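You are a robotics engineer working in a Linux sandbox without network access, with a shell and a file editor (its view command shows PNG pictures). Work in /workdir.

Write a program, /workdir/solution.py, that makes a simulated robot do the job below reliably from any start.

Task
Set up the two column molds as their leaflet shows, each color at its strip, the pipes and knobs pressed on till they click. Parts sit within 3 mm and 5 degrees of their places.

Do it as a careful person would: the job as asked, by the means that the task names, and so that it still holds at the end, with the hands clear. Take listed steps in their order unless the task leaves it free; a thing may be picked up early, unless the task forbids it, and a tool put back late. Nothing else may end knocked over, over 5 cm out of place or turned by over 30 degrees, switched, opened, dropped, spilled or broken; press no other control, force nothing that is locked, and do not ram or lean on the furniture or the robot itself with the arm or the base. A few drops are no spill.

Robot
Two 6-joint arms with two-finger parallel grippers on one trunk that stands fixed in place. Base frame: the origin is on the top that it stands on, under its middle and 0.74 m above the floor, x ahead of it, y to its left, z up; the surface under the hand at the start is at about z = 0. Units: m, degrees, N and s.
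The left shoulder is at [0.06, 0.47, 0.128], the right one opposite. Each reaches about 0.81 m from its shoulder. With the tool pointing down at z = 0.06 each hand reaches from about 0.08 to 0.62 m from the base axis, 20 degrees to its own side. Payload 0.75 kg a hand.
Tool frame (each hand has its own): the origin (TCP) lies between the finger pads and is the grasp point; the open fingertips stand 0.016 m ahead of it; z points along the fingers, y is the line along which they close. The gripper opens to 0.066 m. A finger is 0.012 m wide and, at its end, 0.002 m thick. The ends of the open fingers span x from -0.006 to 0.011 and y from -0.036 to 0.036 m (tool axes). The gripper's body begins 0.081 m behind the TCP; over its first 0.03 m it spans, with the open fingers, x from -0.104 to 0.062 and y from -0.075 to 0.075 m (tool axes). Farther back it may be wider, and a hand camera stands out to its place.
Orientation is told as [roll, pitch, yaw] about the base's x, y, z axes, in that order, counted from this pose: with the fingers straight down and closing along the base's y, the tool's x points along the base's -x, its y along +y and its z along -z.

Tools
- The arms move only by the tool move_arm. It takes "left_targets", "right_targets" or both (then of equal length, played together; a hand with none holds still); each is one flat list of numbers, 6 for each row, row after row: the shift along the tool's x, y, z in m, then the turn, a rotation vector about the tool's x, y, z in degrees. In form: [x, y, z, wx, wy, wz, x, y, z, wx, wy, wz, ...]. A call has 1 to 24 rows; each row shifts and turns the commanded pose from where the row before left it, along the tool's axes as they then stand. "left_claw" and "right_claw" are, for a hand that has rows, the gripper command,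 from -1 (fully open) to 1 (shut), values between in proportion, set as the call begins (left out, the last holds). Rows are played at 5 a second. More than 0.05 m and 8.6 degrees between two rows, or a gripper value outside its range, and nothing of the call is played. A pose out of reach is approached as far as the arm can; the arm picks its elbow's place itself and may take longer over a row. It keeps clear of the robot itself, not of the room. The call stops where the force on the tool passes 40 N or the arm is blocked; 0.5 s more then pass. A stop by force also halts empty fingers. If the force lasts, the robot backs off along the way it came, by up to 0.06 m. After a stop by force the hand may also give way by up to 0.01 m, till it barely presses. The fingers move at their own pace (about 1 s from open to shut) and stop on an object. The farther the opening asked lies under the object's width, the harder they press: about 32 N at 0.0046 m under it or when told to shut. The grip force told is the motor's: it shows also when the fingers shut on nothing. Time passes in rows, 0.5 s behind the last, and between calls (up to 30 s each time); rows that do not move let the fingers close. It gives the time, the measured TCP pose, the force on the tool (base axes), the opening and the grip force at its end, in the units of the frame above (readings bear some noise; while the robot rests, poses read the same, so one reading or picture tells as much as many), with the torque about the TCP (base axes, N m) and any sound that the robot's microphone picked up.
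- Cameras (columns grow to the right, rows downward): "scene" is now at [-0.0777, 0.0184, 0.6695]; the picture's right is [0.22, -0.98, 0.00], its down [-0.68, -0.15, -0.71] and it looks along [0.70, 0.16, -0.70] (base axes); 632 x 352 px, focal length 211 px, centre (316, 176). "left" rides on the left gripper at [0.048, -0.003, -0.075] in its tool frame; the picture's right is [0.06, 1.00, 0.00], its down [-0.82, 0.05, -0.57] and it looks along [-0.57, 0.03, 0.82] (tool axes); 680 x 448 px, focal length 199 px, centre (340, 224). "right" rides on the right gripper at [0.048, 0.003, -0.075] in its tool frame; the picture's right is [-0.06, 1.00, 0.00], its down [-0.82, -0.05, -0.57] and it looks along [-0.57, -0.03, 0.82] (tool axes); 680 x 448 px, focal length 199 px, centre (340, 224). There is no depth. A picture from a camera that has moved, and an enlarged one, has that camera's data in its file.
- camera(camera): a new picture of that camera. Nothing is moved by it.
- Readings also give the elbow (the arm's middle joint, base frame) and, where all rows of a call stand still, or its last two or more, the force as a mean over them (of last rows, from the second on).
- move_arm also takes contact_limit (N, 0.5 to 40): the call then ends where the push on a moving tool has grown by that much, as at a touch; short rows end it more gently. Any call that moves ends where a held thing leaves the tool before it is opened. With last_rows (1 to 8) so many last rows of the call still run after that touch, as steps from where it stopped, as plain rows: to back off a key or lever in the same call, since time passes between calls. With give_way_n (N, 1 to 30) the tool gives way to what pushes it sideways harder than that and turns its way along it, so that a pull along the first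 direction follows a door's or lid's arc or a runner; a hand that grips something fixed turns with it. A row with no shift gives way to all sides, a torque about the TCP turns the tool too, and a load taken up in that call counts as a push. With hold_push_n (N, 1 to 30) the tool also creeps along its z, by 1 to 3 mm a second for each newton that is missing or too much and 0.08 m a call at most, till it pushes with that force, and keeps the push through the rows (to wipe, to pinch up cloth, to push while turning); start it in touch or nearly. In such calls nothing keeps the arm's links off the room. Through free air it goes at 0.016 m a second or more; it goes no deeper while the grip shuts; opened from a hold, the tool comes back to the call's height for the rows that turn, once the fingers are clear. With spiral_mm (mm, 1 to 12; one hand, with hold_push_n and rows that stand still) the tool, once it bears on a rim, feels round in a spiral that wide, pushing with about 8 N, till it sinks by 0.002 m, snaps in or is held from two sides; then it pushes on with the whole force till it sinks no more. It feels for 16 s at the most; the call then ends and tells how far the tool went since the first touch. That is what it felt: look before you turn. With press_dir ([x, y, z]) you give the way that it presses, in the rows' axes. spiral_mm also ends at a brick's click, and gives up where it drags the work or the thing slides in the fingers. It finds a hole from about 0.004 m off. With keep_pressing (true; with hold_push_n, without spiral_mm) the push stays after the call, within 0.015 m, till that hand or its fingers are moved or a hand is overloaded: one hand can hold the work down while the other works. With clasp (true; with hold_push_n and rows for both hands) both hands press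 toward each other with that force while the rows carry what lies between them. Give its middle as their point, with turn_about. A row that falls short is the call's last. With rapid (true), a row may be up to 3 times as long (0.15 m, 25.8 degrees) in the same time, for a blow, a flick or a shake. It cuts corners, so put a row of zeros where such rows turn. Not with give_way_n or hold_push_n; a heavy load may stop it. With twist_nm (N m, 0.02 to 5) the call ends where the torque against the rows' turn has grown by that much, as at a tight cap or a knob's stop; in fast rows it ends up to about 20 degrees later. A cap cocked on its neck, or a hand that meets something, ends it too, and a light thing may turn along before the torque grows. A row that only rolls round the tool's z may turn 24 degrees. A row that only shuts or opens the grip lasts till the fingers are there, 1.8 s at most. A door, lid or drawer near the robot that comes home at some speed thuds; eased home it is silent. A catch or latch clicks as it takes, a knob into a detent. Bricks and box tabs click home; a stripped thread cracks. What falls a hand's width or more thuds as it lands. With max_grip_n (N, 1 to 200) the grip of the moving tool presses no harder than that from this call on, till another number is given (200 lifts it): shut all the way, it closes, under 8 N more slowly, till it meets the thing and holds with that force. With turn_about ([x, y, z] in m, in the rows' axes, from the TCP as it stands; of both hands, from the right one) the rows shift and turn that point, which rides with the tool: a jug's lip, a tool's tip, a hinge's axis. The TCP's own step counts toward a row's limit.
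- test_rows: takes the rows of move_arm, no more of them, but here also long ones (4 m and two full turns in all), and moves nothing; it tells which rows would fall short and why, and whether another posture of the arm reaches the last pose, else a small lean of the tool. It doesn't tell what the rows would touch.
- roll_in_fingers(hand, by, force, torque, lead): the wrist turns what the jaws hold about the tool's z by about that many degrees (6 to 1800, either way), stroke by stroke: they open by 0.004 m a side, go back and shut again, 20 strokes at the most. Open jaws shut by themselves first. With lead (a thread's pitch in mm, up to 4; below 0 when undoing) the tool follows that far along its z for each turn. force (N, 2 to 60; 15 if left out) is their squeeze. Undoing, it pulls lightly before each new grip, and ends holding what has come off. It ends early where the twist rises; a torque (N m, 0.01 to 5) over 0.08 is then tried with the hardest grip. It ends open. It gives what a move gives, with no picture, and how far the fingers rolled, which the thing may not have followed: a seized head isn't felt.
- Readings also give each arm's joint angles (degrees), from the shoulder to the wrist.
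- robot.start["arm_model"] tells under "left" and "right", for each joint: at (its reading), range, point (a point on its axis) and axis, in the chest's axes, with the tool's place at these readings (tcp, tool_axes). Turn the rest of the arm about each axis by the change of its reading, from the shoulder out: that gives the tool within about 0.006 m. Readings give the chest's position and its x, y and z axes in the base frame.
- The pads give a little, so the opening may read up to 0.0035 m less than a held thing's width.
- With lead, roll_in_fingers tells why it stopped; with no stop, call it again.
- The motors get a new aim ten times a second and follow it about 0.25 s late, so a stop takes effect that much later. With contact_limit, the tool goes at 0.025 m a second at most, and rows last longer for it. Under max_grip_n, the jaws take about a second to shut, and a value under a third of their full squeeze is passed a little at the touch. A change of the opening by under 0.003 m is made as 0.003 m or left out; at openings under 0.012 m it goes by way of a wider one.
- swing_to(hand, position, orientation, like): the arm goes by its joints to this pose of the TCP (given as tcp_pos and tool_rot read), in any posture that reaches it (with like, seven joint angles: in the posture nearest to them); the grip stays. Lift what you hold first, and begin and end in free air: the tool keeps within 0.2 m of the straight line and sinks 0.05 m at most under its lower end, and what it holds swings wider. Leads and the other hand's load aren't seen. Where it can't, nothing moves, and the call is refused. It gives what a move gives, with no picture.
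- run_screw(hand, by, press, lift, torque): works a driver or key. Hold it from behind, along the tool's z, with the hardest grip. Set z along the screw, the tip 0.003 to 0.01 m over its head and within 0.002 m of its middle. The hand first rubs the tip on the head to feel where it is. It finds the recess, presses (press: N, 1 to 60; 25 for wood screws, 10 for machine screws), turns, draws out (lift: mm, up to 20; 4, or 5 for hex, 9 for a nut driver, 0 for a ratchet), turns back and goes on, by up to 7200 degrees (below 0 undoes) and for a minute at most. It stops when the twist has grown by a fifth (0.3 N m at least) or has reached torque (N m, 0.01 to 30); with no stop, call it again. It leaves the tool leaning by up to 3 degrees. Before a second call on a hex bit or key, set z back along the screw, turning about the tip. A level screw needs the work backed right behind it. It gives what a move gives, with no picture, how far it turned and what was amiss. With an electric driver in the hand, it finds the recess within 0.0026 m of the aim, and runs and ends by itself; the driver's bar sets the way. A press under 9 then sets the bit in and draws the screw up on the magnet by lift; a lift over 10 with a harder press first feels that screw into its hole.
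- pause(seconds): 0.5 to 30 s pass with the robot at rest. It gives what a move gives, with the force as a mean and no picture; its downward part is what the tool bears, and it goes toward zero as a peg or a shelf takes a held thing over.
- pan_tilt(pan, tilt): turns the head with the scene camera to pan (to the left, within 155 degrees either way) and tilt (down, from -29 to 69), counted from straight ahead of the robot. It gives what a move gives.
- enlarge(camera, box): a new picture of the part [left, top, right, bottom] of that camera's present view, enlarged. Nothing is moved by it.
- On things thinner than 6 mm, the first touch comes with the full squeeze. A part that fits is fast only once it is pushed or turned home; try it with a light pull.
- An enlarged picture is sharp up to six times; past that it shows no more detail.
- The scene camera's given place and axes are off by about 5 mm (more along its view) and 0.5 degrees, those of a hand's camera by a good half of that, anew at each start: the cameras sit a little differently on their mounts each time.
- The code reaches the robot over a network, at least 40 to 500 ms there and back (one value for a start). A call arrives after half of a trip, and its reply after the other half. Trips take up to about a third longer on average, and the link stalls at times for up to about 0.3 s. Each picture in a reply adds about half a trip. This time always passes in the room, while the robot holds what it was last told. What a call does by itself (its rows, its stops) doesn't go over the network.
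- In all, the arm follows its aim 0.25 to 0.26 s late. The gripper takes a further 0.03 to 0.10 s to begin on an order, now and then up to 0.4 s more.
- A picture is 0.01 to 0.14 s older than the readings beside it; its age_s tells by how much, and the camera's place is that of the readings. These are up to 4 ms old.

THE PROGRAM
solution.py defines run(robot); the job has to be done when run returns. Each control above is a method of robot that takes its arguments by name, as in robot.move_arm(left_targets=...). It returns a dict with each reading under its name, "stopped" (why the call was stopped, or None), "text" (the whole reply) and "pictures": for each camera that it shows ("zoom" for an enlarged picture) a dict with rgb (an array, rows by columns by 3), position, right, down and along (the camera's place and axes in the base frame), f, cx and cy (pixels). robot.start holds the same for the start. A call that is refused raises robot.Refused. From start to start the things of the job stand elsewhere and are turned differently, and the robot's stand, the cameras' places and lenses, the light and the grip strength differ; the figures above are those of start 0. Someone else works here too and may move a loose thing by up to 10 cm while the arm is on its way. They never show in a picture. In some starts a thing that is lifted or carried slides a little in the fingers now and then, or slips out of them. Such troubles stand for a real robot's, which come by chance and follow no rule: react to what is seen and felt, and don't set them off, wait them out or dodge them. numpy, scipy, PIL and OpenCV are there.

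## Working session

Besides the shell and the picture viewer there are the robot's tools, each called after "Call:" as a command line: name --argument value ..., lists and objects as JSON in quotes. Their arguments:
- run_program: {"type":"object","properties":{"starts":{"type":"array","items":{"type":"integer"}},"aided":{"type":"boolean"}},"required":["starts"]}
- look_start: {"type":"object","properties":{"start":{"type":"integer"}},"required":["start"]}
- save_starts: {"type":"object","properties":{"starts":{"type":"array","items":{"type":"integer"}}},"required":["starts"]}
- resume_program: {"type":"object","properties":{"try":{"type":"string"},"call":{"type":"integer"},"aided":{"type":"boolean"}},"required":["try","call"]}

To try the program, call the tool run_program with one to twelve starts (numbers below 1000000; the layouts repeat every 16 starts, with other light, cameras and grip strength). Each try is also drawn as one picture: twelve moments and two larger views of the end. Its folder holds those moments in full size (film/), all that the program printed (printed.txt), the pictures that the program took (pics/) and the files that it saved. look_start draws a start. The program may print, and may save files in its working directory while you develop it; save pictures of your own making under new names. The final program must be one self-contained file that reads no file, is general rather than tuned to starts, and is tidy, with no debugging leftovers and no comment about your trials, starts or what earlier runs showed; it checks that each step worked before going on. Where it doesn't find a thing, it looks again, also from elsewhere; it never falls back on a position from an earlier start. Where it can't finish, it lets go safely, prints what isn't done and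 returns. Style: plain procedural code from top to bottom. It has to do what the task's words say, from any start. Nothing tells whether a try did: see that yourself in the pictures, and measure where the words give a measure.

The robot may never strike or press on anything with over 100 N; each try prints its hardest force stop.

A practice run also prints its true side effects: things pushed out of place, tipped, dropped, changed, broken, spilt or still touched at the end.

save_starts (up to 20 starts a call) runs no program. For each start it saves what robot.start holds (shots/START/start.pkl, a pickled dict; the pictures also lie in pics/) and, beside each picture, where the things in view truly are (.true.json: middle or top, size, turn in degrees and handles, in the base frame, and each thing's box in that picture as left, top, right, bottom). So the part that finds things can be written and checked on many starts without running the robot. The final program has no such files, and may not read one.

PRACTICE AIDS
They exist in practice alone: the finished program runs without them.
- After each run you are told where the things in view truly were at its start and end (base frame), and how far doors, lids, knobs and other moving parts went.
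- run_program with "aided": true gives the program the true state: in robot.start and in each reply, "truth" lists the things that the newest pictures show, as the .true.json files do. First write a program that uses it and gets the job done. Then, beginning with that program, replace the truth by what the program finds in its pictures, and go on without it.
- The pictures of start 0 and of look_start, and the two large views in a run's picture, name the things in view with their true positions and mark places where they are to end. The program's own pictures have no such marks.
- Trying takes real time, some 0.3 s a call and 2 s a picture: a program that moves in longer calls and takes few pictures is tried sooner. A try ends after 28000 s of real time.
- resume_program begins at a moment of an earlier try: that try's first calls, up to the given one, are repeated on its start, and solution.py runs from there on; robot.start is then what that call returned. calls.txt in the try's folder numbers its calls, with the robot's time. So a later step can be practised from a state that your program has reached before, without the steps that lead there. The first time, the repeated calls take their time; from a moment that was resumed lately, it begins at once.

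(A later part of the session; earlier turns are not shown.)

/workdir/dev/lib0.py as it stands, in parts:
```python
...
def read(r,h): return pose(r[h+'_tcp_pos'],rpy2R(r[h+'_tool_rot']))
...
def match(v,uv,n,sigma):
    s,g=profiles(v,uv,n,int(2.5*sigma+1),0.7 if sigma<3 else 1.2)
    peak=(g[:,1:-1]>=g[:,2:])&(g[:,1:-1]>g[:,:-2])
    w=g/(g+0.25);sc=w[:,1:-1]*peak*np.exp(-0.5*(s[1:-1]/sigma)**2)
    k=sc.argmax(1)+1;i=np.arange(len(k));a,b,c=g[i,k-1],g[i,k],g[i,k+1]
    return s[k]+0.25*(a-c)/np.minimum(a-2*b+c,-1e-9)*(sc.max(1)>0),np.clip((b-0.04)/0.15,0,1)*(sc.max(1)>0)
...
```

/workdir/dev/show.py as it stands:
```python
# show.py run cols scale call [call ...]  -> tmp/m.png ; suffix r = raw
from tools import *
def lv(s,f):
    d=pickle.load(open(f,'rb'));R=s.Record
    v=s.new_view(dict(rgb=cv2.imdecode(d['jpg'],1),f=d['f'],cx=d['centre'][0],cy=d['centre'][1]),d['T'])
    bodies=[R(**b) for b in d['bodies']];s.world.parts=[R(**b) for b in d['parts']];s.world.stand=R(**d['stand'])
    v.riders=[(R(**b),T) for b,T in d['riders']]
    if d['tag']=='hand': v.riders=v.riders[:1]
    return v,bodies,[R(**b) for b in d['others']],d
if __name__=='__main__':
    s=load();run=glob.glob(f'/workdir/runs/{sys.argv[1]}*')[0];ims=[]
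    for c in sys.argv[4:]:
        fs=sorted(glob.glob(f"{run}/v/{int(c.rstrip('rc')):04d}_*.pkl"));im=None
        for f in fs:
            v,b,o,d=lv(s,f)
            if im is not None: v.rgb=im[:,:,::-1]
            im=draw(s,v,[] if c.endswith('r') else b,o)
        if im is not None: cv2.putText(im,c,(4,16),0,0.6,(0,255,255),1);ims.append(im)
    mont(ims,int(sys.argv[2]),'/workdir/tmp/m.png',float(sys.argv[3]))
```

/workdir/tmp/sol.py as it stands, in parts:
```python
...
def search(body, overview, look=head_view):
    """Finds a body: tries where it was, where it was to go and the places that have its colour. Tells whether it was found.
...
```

View /workdir/tmp/m.png

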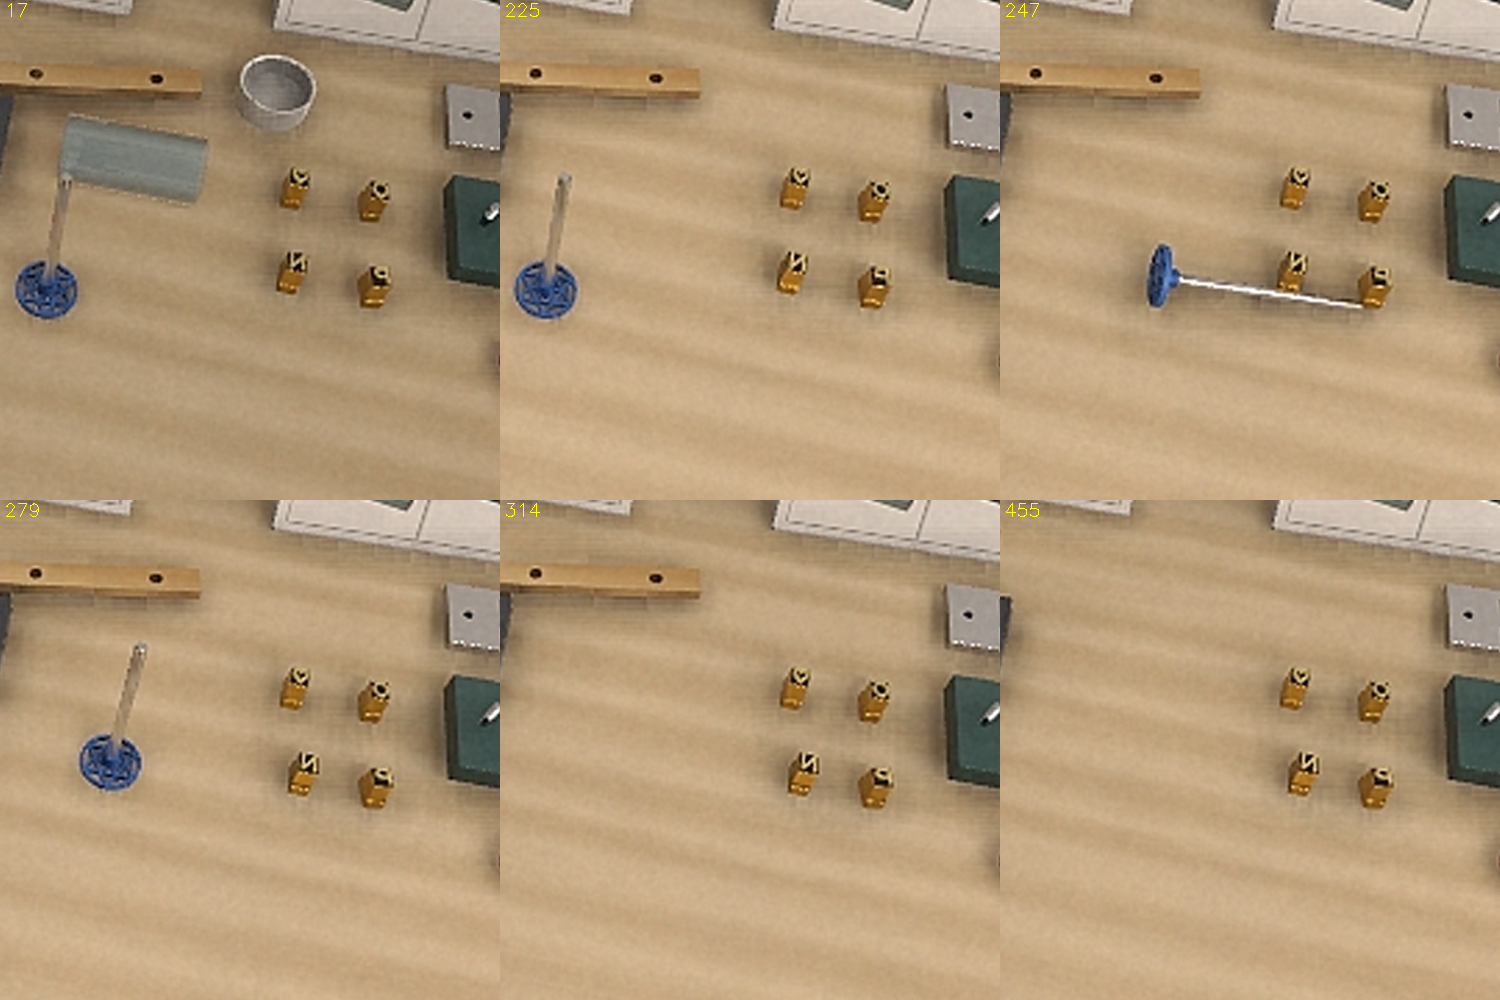

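```bash
cd /workdir/dev && sed -i "s/s.world.stand=R(\*\*d\['stand'\])/s.world.stand=R(**d['stand']);vars(s.world).setdefault('seats',{'pink':0.046,'blue':-0.046})/" show.py && python3 show.py 031_start104 3 0.73 156 161 172r 204r 282r 423r && sed -n 446,490p ../runs/031_start104/log.txt | grep -vE "follow" | cut -c1-170 | tail -28
```

```text
405 in hand bar [0.092 -0.417 0.016] [-0.525 0.132 0.183] (0.99 0.94) 232 0.021
406   travel 3 [0.104 0.153 -0.167] [-2.6 -1.7 -1.0]
406 ==== STEP (in barNone) clock 521.00 real 550
407 sight [-0.069 -0.031 -0.046] [-1.1 0.4 0.4] ((stand 57 0.77) (pipe 0 0.00) (pipe 15 0.87) (cup 10 0.500) (cup 0 0.00))
407 in hand bar [0.024 0.280 -0.127] [-0.040 -0.044 -0.595] (0.99 0.94) 247 0.021
408   glide [-0.058 0.013 0.598] [-2.4 -0.7 -1.3]
409 sight [-0.187 -0.324 -0.078] [0.0 -0.4 3.9] ((stand 91 0.82) (pipe 0 0.00) (pipe 22 0.77) (cup 18 0.78) (cup 0 0.00))
409 in hand bar [0.085 0.091 0.046] [0.097 -0.033 0.063] (0.97 0.92) 247 0.021
409   steer [-1.3 -1.2 0.7] [-4.0 0.9] 14.28
410   steer [-1.6 -1.5 0.1] [-2.0 -0.5] 8.75
411   steer [-1.6 -1.5 -0.0] [-1.9 -0.5] 7.55
412   steer [-1.7 -1.5 -0.1] [-1.7 -0.5] 7.40
413   steer [-1.7 -1.5 -0.2] [-0.9 -0.9] 6.24
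414   steer [-1.6 -1.4 -0.1] [-0.2 -1.3] 4.49
415   steer [-1.1 -1.2 0.1] [0.72 0.23] 4.23
417 in hand bar [0.012 0.269 -0.024] [-0.069 0.038 -0.195] (0.99 0.94) 232 0.021
417 entry bar 0 [1.9 1.6 0.1] [-0.1 -0.4 -6.0] [-0.7 1.6 0.3]
418   glide [-0.389 -0.146 -0.117] [0.140 0.167 0.468]
419 lowered [0.10 -0.76 0.02] [-2.8 0.0 8.5]
422   glide [-0.125 0.054 -0.219] [-0.3 -0.7 1.9]
423 sight [0.077 0.099 0.150] [-0.3 0.3 -3.5] ((stand 180 0.76) (bar 226 0.580) (pipe 121 0.397) (pipe 65 0.88) (cup 57 0.561) (cup 62 0.387))
423 rod pink [-0.7 -2.4 0.0] 36 1.00
423 rod blue [-3.2 -0.7 -0.0] 34 0.441
423 placed bar None [0.182 -0.178 -0.010] 0.005 0.580
423 TROUBLE it is not seen to sit in its place
424   glide [-0.050 -0.198 0.079] [0.147 0.334 0.242]
425   travel 2 [-0.303 0.363 0.008] [3.4 1.3 1.2]
429 in place? bar 0.281 274 [-0.359 0.409 -0.006]
```

View /workdir/tmp/m.png

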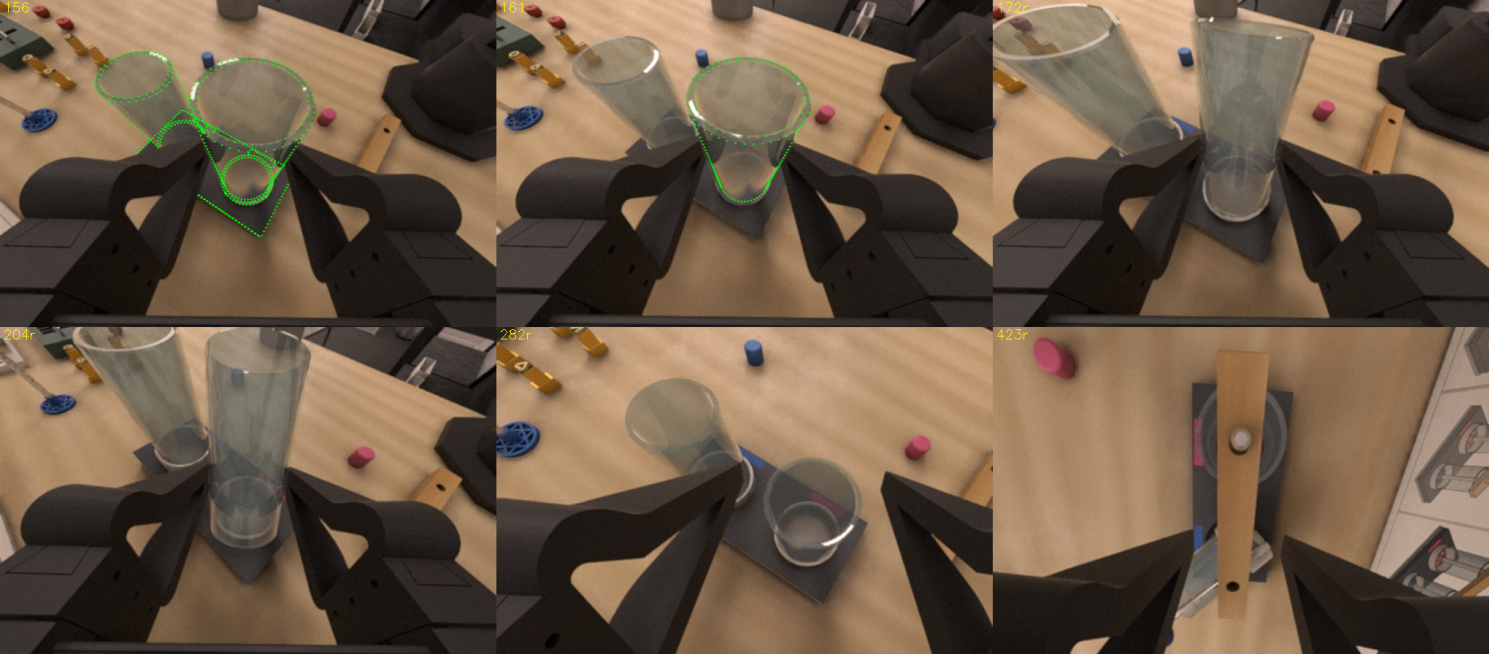

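```bash
cd /workdir/dev && ls ../runs/031_start104/v | awk -F_ '$1>385 && $1<425' | tr '\n' ' '; python3 show.py 031_start104 3 0.73 389 393r 405r 407 409 417r && sed -n 440,464p ../runs/031_start104/log.txt | grep -vE "follow|steer" | cut -c1-170
```

```text
0389_rod.pkl 0389_sight.pkl 0393_overview.pkl 0396_look.pkl 0398_look.pkl 0401_look.pkl 0405_hand.pkl 0407_hand.pkl 0407_sight.pkl 0409_hand.pkl 0409_sight.pkl 0417_hand.pkl 0423_rod.pkl 0423_sight.pkl 385 lowered [2.9 -1.3 4.3] [-3.7 2.3 17.2]
388   glide [-0.143 -0.178 -0.103] [0.1 -0.1 2.1]
389 sight [-0.272 -0.290 0.077] [-1.2 1.5 -3.2] ((stand 244 0.83) (pipe 100 0.290) (pipe 172 0.72) (cup 117 0.70) (cup 109 0.367))
389 rod pink [0.38 0.84 -0.00] 44 1.00
389 placed screen pink [0.38 0.84 -0.00] 0.000 1.00
389 ==== STEP (bar None) clock 499.40 real 533
390   travel 1 [-0.249 -0.089 0.026] [2.8 0.2 0.9]
393 plan bar None left 7.50 1.83 True
395   travel 1 [0.195 0.164 -0.012] [0.6 2.4 1.3]
396 look bar [0.015 -0.022 -0.091] [0.9 0.8 1.1] 0.94 220
397   glide [0.172 -0.110 0.273] [0.7 1.2 1.0]
398 look bar [0.013 -0.038 0.020] [-0.085 0.085 -0.430] 0.95 234
400   glide [0.068 -0.013 -0.229] [-0.450 0.309 -0.175]
401 look bar [0.029 0.091 0.008] [-0.276 0.080 0.225] 0.97 234
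403 gripped 0.021 [-0.04 -0.65 0.19] [-0.498 0.141 -0.342]
404   glide [0.064 0.222 -0.428] [0.1 0.3 1.1]
405 in hand bar [0.092 -0.417 0.016] [-0.525 0.132 0.183] (0.99 0.94) 232 0.021
406   travel 3 [0.104 0.153 -0.167] [-2.6 -1.7 -1.0]
406 ==== STEP (in barNone) clock 521.00 real 550
```

View /workdir/tmp/m.png

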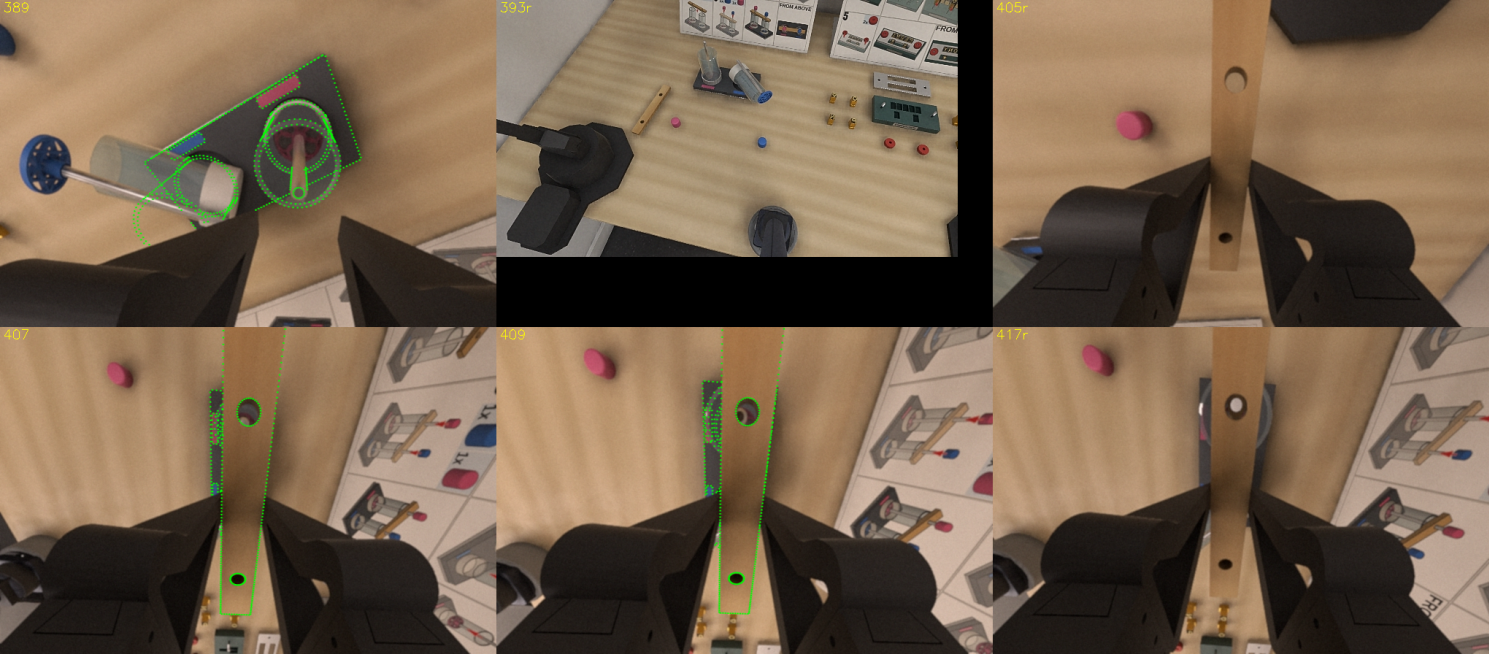

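```bash
cd /workdir/dev && ls ../runs/031_start104/v | awk -F_ '$1>300 && $1<389' | tr '\n' ' '; sed -n 345,440p ../runs/031_start104/log.txt | grep -vE "follow|steer| look |travel" | cut -c1-150
```

```text
0301_hand.pkl 0303_hand.pkl 0303_sight.pkl 0305_hand.pkl 0305_sight.pkl 0311_hand.pkl 0311_sight.pkl 0313_hand.pkl 0313_sight.pkl 0320_hand.pkl 0320_sight.pkl 0322_hand.pkl 0322_sight.pkl 0333_hand.pkl 0349_rod.pkl 0349_sight.pkl 0353_overview.pkl 0356_look.pkl 0358_look.pkl 0361_look.pkl 0365_hand.pkl 0367_hand.pkl 0367_rod.pkl 0367_sight.pkl 0369_hand.pkl 0369_rod.pkl 0369_sight.pkl 0376_hand.pkl 302 ==== STEP (in screenblue) clock 401.60 real 431
303 sight [-0.129 0.164 -0.079] [0.5 -0.3 1.9] ((stand 55 0.98) (pipe 0 0.00) (pipe 74 0.84) (cup 55 0.73) (cup 0 0.00))
303 in hand screen [0.086 -0.091 0.255] [0.3 -0.4 -1.0] (0.95 0.90) 48 0.006
304   glide [-0.008 -0.053 0.018] [-1.6 -1.2 1.0]
305 sight [-0.074 0.065 0.060] [0.417 0.051 -0.237] ((stand 58 0.98) (pipe 8 0.500) (pipe 77 0.84) (cup 57 0.684) (cup 9 0.444))
305 in hand screen [-0.043 -0.049 -0.125] [0.5 0.1 -1.3] (0.95 0.88) 49 0.006
309 no entry screen 0 [4.9 -0.6 2.0] [-2.2 3.5 11.9]
310   glide [-0.435 -0.117 0.023] [0.4 -0.5 3.2]
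311 sight [0.000 0.100 0.011] [0.61 0.44 0.53] ((stand 53 0.96) (pipe 8 0.375) (pipe 74 0.80) (cup 55 0.73) (cup 10 0.300))
311 in hand screen [0.069 -0.405 0.206] [-0.4 -0.9 -1.7] (0.89 0.653) 49 0.006
312   glide [0.143 0.185 0.002] [-0.553 0.284 -0.011]
313 sight [-0.039 0.008 0.058] [0.306 0.014 0.053] ((stand 56 0.98) (pipe 7 0.86) (pipe 74 0.86) (cup 55 0.75) (cup 7 0.571))
313 in hand screen [0.081 -0.166 0.248] [0.1 -0.4 -1.0] (0.93 0.72) 39 0.006
318 no entry screen 1 [4.6 -0.5 4.5] [-3.5 2.8 14.1]
319   glide [-0.347 0.084 0.164] [-0.4 -0.1 1.7]
320 sight [-0.018 0.044 0.064] [0.092 0.204 -0.419] ((stand 51 1.00) (pipe 7 0.71) (pipe 72 0.83) (cup 52 0.654) (cup 8 0.125))
320 in hand screen [-0.2 6.8 -0.7] [16.5 1.7 4.5] (0.81 0.84) 51 0.006
321   glide [0.190 0.207 0.337] [-0.5 0.6 -1.2]
322 sight [-0.015 0.030 -0.055] [-0.129 -0.078 0.405] ((stand 63 0.94) (pipe 12 0.667) (pipe 69 0.88) (cup 52 0.673) (cup 0 0.00))
322 in hand screen [0.1 -4.6 0.3] [-6.5 -0.7 -11.1] (0.76 0.93) 43 0.006
333 in hand screen [0.09 -0.80 0.26] [-1.5 -0.3 -1.1] (0.75 0.604) 48 0.006
333 entry screen 2 [0.0 2.5 1.8] [-3.0 -1.8 -4.5] [-0.4 -0.4 3.7]
335   glide [0.313 -0.381 0.118] [4.3 4.1 -0.2]
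345 lowered [0.1 1.9 -1.3] [-1.1 1.3 2.0]
348   glide [-0.281 -0.114 -0.326] [-1.2 -2.1 0.8]
349 sight [0.274 -0.052 -0.046] [0.2 -0.7 -1.2] ((stand 169 0.79) (pipe 93 0.505) (pipe 151 0.94) (cup 105 0.638) (cup 107 0.308))
349 rod blue [-0.543 0.099 0.000] 16 0.81
349 placed screen blue [-0.543 0.099 0.000] 0.000 0.81
349 ==== STEP (screen pink) clock 451.50 real 490
353 plan screen pink left 0.00 0.002 True
357   glide [0.15 0.18 -0.68] [1.6 0.9 0.6]
360   glide [0.187 0.022 -0.009] [1.2 1.8 0.6]
363 gripped 0.006 [-0.019 -0.451 -0.078] [-1.7 0.2 0.2]
364   glide [0.011 -0.015 -0.142] [2.6 -0.4 2.5]
365 in hand screen [0.316 0.229 0.005] [-0.1 -0.3 1.1] (0.98 0.88) 77 0.006
366 ==== STEP (in screenpink) clock 472.90 real 505
367 sight [0.102 0.115 -0.160] [0.1 -0.7 1.7] ((stand 133 0.83) (pipe 76 0.434) (pipe 62 0.71) (cup 37 0.514) (cup 56 0.304))
367 in hand screen [0.011 -0.288 -0.000] [0.7 -0.3 -1.7] (0.90 0.73) 75 0.006
367 rod blue [-0.030 -0.533 0.000] 28 0.250
368   glide [0.071 0.160 0.086] [-1.7 1.3 -1.8]
369 sight [0.022 0.060 -0.013] [0.26 -0.33 0.87] ((stand 134 0.81) (pipe 76 0.368) (pipe 64 0.75) (cup 38 0.632) (cup 56 0.357))
369 in hand screen [-0.014 -0.236 -0.001] [0.4 0.0 -1.5] (0.97 0.92) 76 0.006
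369 rod blue [1.8 -0.7 -0.0] 28 0.179
376 in hand screen [-0.154 -0.177 -0.011] [-0.225 0.161 -0.172] (0.88 0.78) 77 0.006
376 entry screen 0 [1.7 1.9 -0.5] [-1.1 0.6 -6.8] [-0.90 0.50 -0.30]
378   glide [-0.447 -0.175 0.171] [0.117 0.333 -0.129]
```

```bash
cd /workdir/dev && python3 show.py 031_start104 3 0.73 303 305 313 322r 333r 349r && sed -n 345,390p ../runs/031_start104/log.txt | grep -E "steer" | cut -c1-150 | head -12
```

```text
305   steer [-0.88 -0.67 -0.12] [-1.5 -0.8] 9.07
306   steer [-1.0 -0.6 -0.5] [1.0 -2.4] 5.61
307   steer [-0.494 -0.502 -0.499] [0.63 -0.50] 4.59
313   steer [-1.0 -0.7 0.1] [-0.50 0.83] 9.89
314   steer [-0.76 -0.44 -0.80] [-1.1 -0.4] 7.03
315   steer [-0.7 -0.4 -1.1] [-0.09 -0.88] 4.80
316   steer [-0.8 -0.4 -1.1] [-0.09 -0.86] 4.76
322   steer [1.3 -4.4 0.6] [7.8 8.1] 16.83
323   steer [0.4 -3.1 -1.0] [-2.3 -0.1] 15.01
324   steer [-0.7 -2.1 -1.6] [-5.4 -3.4] 14.15
325   steer [-1.1 -1.3 -1.8] [-6.0 -3.1] 13.95
326   steer [-1.4 -0.8 -2.4] [-6.0 -4.4] 13.48
```

View /workdir/tmp/m.png

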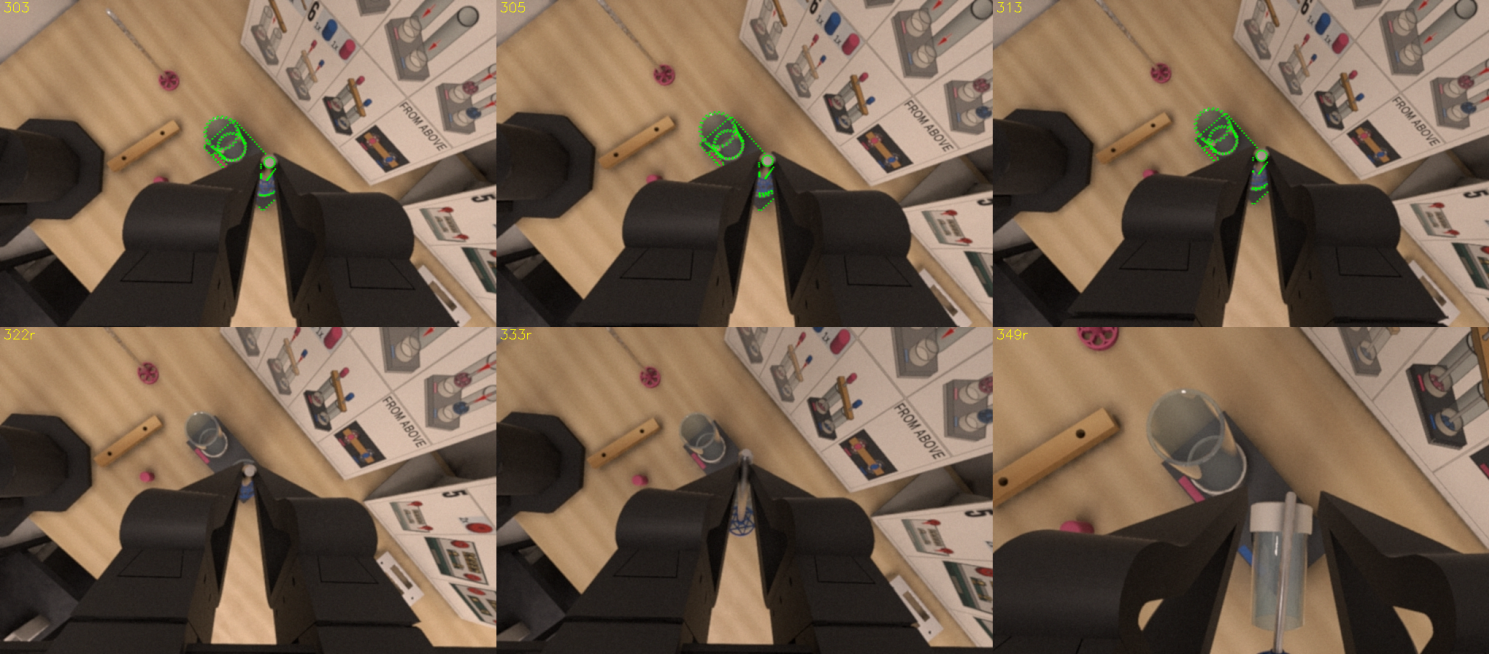

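```bash
cd /workdir && cat > dev/t32.py <<'EOF'
import glob,re,sys,collections
kind=sys.argv[1];rows=collections.defaultdict(list)
for f in sorted(glob.glob('/workdir/runs/0[123][0189]_*/log.txt')):
    if int(f[14:17])<18 or f[14:17]=='021':continue
    cur=None
    for l in open(f):
        m=re.match(r'\d+ plan (\w+) (\w+) (\w+) (\S+) (\S+) (\w+)',l)
        if m: cur=dict(kind=m[1],col=m[2],arm=m[3],tilt=float(m[4]),miss=0,run=f[14:-8]) if m[6]=='True' and m[1]==kind else None
        if cur and 'no entry' in l: cur['miss']+=1
        if cur and re.match(r'\d+ entry',l): rows[(cur['arm'],round(cur['tilt']))].append((cur['miss'],cur['run']));cur=None
for k in sorted(rows): print(k,len(rows[k]),'missed',sum(m>0 for m,_ in rows[k]),[(m,r.replace('start','')) for m,r in rows[k] if m])
EOF
for k in screen pipe; do echo $k; python3 dev/t32.py $k; done
```

```text
screen
('left', -22) 6 missed 4 [(2, '019_6'), (1, '028_22'), (2, '028_4'), (1, '031_100')]
('left', -15) 20 missed 3 [(1, '028_31'), (3, '030_19'), (1, '031_107')]
('left', -8) 10 missed 0 []
('left', 0) 45 missed 0 []
('left', 8) 2 missed 0 []
('left', 38) 3 missed 2 [(1, '029_24'), (2, '031_104')]
('right', -30) 4 missed 1 [(1, '020_9')]
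('right', -22) 2 missed 0 []
('right', 38) 1 missed 0 []
pipe
('left', -60) 2 missed 0 []
('left', -52) 1 missed 0 []
('left', -38) 1 missed 0 []
('left', 45) 1 missed 0 []
('left', 52) 11 missed 0 []
('left', 60) 79 missed 8 [(1, '028_11'), (2, '028_11'), (1, '028_21'), (1, '028_21'), (2, '029_19'), (4, '031_102'), (1, '031_106'), (1, '031_99')]
('right', -52) 2 missed 0 []
('right', 52) 1 missed 0 []
('right', 60) 6 missed 0 []
```

```bash
cd /workdir && for r in 030_start19 028_start4 031_start100 031_start107; do echo $r; awk '/STEP \(in screenblue/{p=1} p&&/ entry screen/&&!/no entry/{print;exit} p' runs/$r/log.txt | grep -vE "glide|STEP" | awk '/steer/{s=$0;next} {if(s)print s;s="";print}' | cut -c1-140; done
```

```text
030_start19
254 sight [0.385 0.230 -0.150] [1.6 -0.1 0.4] ((stand 85 0.94) (pipe 68 0.81) (pipe 52 0.98) (cup 39 0.95) (cup 46 0.89))
254 in hand screen [0.039 -0.306 -0.038] [0.2 -0.3 -1.0] (1.03 0.98) 83 0.006
256 sight [-0.126 0.094 -0.030] [0.7 -1.2 0.3] ((stand 86 0.97) (pipe 72 0.82) (pipe 51 0.98) (cup 37 0.92) (cup 46 0.93))
256 in hand screen [0.059 -0.161 -0.058] [0.037 -0.064 -0.285] (1.03 0.98) 83 0.006
262   steer [-0.380 -0.385 -0.151] [-0.227 0.482] 8.37
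264 no entry screen 0 [-1.9 0.8 -0.0] [-1.8 2.4 5.4]
266 sight [0.095 0.064 -0.037] [0.23 -0.31 0.64] ((stand 82 0.94) (pipe 64 0.83) (pipe 50 0.94) (cup 39 0.97) (cup 45 0.93))
266 in hand screen [0.24 0.84 -0.25] [1.3 -0.6 -0.2] (0.99 0.94) 83 0.006
268 sight [-0.017 0.029 0.148] [0.42 -0.14 -0.89] ((stand 83 1.00) (pipe 72 0.82) (pipe 49 0.94) (cup 35 0.94) (cup 48 0.96))
268 in hand screen [-0.023 -0.079 0.024] [-0.027 0.094 -0.066] (1.04 0.99) 83 0.006
274   steer [-0.528 -0.435 -0.597] [-0.470 -0.311] 7.15
276 no entry screen 1 [0.7 2.2 -0.5] [0.0 0.2 6.3]
278 sight [0.014 0.045 -0.051] [-0.030 -0.032 0.360] ((stand 82 0.99) (pipe 66 0.77) (pipe 48 0.98) (cup 36 0.94) (cup 47 0.94))
278 in hand screen [-0.33 0.62 0.36] [1.1 0.9 -0.1] (1.04 0.99) 83 0.006
280 sight [0.032 -0.028 0.014] [0.285 -0.076 -0.578] ((stand 84 0.98) (pipe 71 0.82) (pipe 49 0.98) (cup 35 0.94) (cup 46 0.98))
280 in hand screen [0.001 -0.008 -0.001] [0.025 -0.042 -0.147] (1.04 0.99) 83 0.006
281   steer [-0.62 -0.32 -0.28] [-0.080 -0.122] 6.34
283 no entry screen 2 [-0.1 -1.9 -0.9] [-1.6 3.7 4.0]
285 sight [-0.125 0.083 -0.054] [0.018 0.582 0.443] ((stand 80 0.96) (pipe 65 0.86) (pipe 49 0.96) (cup 33 0.94) (cup 48 0.94))
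285 in hand screen [0.525 -0.080 -0.566] [0.0 -1.3 -0.2] (1.03 0.98) 84 0.006
287 sight [-0.026 -0.029 0.059] [-0.018 -0.167 0.048] ((stand 83 1.00) (pipe 71 0.76) (pipe 49 0.96) (cup 35 0.91) (cup 48 0.92))
287 in hand screen [-0.015 -0.013 0.016] [0.057 0.018 -0.073] (1.04 0.99) 84 0.006
289   steer [-0.87 -0.47 -0.52] [-0.541 0.516] 4.27
291 in hand screen [-0.079 -0.412 0.081] [-0.10 0.14 -0.68] (1.04 0.99) 84 0.006
291 entry screen 3 [0.68 0.29 0.37] [-0.0 -1.3 -3.2] [0.400 0.500 0.500]
028_start4
227 sight [0.067 0.219 0.278] [-0.4 0.2 -1.7] ((stand 87 0.83) (pipe 86 0.93) (pipe 68 0.87) (cup 63 0.87) (cup 49 0.80))
227 in hand screen [-0.07 -0.67 0.11] [0.2 0.1 -1.5] (1.02 0.96) 74 0.006
229 sight [0.023 -0.059 0.056] [0.408 0.046 0.528] ((stand 83 0.92) (pipe 87 0.90) (pipe 70 0.93) (cup 63 0.87) (cup 49 0.82))
229 in hand screen [-0.050 -0.063 0.079] [0.003 0.002 -0.205] (1.01 0.96) 72 0.006
231   steer [-0.59 -0.67 -0.62] [0.100 -0.427] 5.30
233 no entry screen 0 [0.8 0.1 -2.5] [-0.4 -1.4 2.6]
235 sight [-0.021 -0.044 -0.178] [-0.277 0.162 -0.320] ((stand 78 0.92) (pipe 83 0.95) (pipe 66 0.86) (cup 61 0.82) (cup 49 0.88))
235 in hand screen [0.053 -0.125 -0.082] [0.026 -0.128 -0.163] (1.01 0.89) 73 0.006
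237 sight [-0.009 0.038 -0.022] [-0.086 0.139 0.209] ((stand 84 0.86) (pipe 85 0.94) (pipe 73 0.88) (cup 63 0.86) (cup 47 0.77))
237 in hand screen [0.022 0.211 -0.035] [-0.020 0.071 0.375] (1.01 0.96) 72 0.006
238   steer [-0.485 -0.512 -0.252] [0.269 -0.342] 4.46
240 no entry screen 1 [2.5 2.0 -0.5] [-3.9 3.4 6.3]
242 sight [-0.007 -0.049 -0.097] [-0.286 0.152 -0.018] ((stand 78 0.90) (pipe 85 0.92) (pipe 68 0.91) (cup 61 0.87) (cup 49 0.88))
242 in hand screen [-0.367 -0.039 0.580] [0.2 1.0 -0.5] (1.01 0.90) 72 0.006
244 sight [0.040 0.021 -0.006] [-0.169 0.192 -0.082] ((stand 81 0.90) (pipe 87 0.93) (pipe 70 0.86) (cup 63 0.89) (cup 48 0.90))
244 in hand screen [0.083 0.118 -0.132] [-0.028 -0.106 0.266] (1.02 0.96) 70 0.006
247   steer [-0.62 -0.77 -0.03] [0.52 -0.70] 4.28
249 in hand screen [0.014 0.315 -0.024] [-0.41 -0.03 0.84] (1.01 0.96) 75 0.006
249 entry screen 2 [0.8 1.0 0.1] [0.6 0.5 -4.7] [-0.40 0.80 0.40]
031_start100
219 sight [0.134 0.008 0.126] [-0.4 -1.0 -0.9] ((stand 112 0.80) (pipe 89 0.96) (pipe 72 0.94) (cup 52 0.85) (cup 65 0.80))
219 in hand screen [-0.011 -0.436 0.017] [0.10 -0.00 -0.89] (1.03 0.94) 88 0.007
221 sight [0.023 -0.089 0.003] [0.072 -0.344 -0.379] ((stand 113 0.83) (pipe 89 0.94) (pipe 75 0.91) (cup 50 0.86) (cup 65 0.85))
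221 in hand screen [-0.011 -0.053 0.018] [0.021 0.048 -0.136] (1.02 0.97) 88 0.007
222   steer [-0.79 -0.49 -0.27] [-0.005 -0.339] 8.41
224 no entry screen 0 [0.3 2.5 -0.6] [-4.2 5.3 4.0]
226 sight [0.099 0.042 0.082] [-0.204 -0.386 -0.312] ((stand 111 0.85) (pipe 87 0.91) (pipe 68 0.90) (cup 49 0.96) (cup 63 0.86))
226 in hand screen [-0.31 0.69 0.49] [1.4 0.9 -0.8] (1.02 0.96) 89 0.007
228 sight [0.014 -0.101 -0.058] [0.264 -0.196 0.241] ((stand 109 0.84) (pipe 89 0.90) (pipe 74 0.91) (cup 50 0.86) (cup 65 0.83))
228 in hand screen [0.052 0.020 -0.084] [-0.005 -0.158 0.005] (1.03 0.99) 88 0.007
232   steer [-0.284 -0.181 -0.556] [-0.28 0.69] 7.84
234 in hand screen [0.096 0.217 -0.154] [-0.8 -0.2 1.3] (1.02 0.95) 88 0.007
234 entry screen 1 [0.34 0.50 0.63] [1.0 -0.9 -5.4] [-2.1 3.4 -1.1]
031_start107
179 sight [-0.029 0.005 0.143] [0.2 0.3 1.2] ((stand 79 0.97) (pipe 48 0.92) (pipe 65 0.86) (cup 34 0.74) (cup 43 0.91))
179 in hand screen [0.032 0.137 -0.031] [0.095 -0.065 0.012] (1.04 1.00) 83 0.007
181 sight [0.041 -0.003 -0.099] [-0.017 0.052 0.256] ((stand 80 0.95) (pipe 48 0.98) (pipe 71 0.86) (cup 35 0.89) (cup 45 0.91))
181 in hand screen [-0.016 -0.034 0.016] [-0.024 0.074 -0.126] (1.05 1.00) 85 0.007
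183   steer [-0.75 -0.51 -0.24] [0.66 0.20] 5.21
185 no entry screen 0 [0.7 -3.1 1.3] [-2.9 3.5 8.6]
187 sight [0.006 -0.020 0.114] [-0.130 -0.098 -0.204] ((stand 82 0.98) (pipe 48 0.96) (pipe 67 0.84) (cup 35 0.77) (cup 44 0.93))
187 in hand screen [0.413 -0.452 -0.397] [-0.9 -1.1 0.1] (1.04 0.96) 83 0.007
189 sight [-0.081 0.009 0.051] [-0.079 0.319 -0.119] ((stand 80 0.97) (pipe 49 0.96) (pipe 72 0.92) (cup 35 0.86) (cup 45 0.91))
189 in hand screen [-0.030 0.025 0.029] [-0.021 0.143 0.081] (1.04 0.99) 84 0.007
196   steer [-0.74 -0.39 -0.30] [-0.4 -1.1] 6.01
199 in hand screen [-0.5 -2.8 0.4] [-3.4 1.1 -2.6] (0.82 0.85) 85 0.006
199 entry screen 1 [-0.5 -1.6 -0.2] [3.2 -3.0 -5.6] [1.0 0.0 2.6]
```

```bash
cd /workdir && cat > dev/t33.py <<'EOF'
import glob,re,sys,collections,numpy as np
R=collections.defaultdict(list);V=lambda t:[np.array(x.split(),float) for x in re.findall(r'\[(.*?)\]',t)]
for f in sorted(glob.glob('/workdir/runs/0[123][0189]_*/log.txt')):
    if int(f[14:17])<18 or f[14:17]=='021':continue
    L=open(f).read().split('\n')
    for i,l in enumerate(L):
        m=re.match(r'(\d+) entry (\w+)',l)
        if not m: continue
        h=V(L[i-1]);e=V(l);sup=max(map(float,re.search(r'\((.*?)\)',L[i-1])[1].split()))
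        g=V(L[i+1])[1] if 'glide' in L[i+1] else np.zeros(3)
        low=next((V(x) for x in L[i:i+20] if 'lowered' in x),[np.zeros(3)]*2)
        R[m[2]].append((f[14:-8].replace('start','')+':'+m[1],np.linalg.norm(h[0]),np.linalg.norm(h[1]),sup,np.linalg.norm(e[1][:2]),e[1][2],e[2][2],g[2],low[0][2],np.linalg.norm(low[0][:2]),low[1][2]))
names='swing shift sup lateral depth Fz glidez lowz lowxy lowF'.split()
for k,v in R.items():
    A=np.array([x[1:] for x in v]);print(k,len(v))
    for j,n in enumerate(names):
        sg=-1 if n in('sup','glidez') else 1;o=np.argsort(-sg*A[:,j])
        print('  %-8s med %.1f p90 %.1f '%(n,np.median(A[:,j]),sg*np.percentile(sg*A[:,j],90)),' '.join('%.2g(%s)'%(A[i,j],v[i][0]) for i in o[:3]))
EOF
python3 dev/t33.py
```

```text
Traceback (most recent call last):
  File "/workdir/dev/t33.py", line 9, in <module>
    h=V(L[i-1]);e=V(l);sup=max(map(float,re.search(r'\((.*?)\)',L[i-1])[1].split()))
                                         ~~~~~~~~~~~~~~~~~~~~~~~~~~~~~~^^^
TypeError: 'NoneType' object is not subscriptable
```

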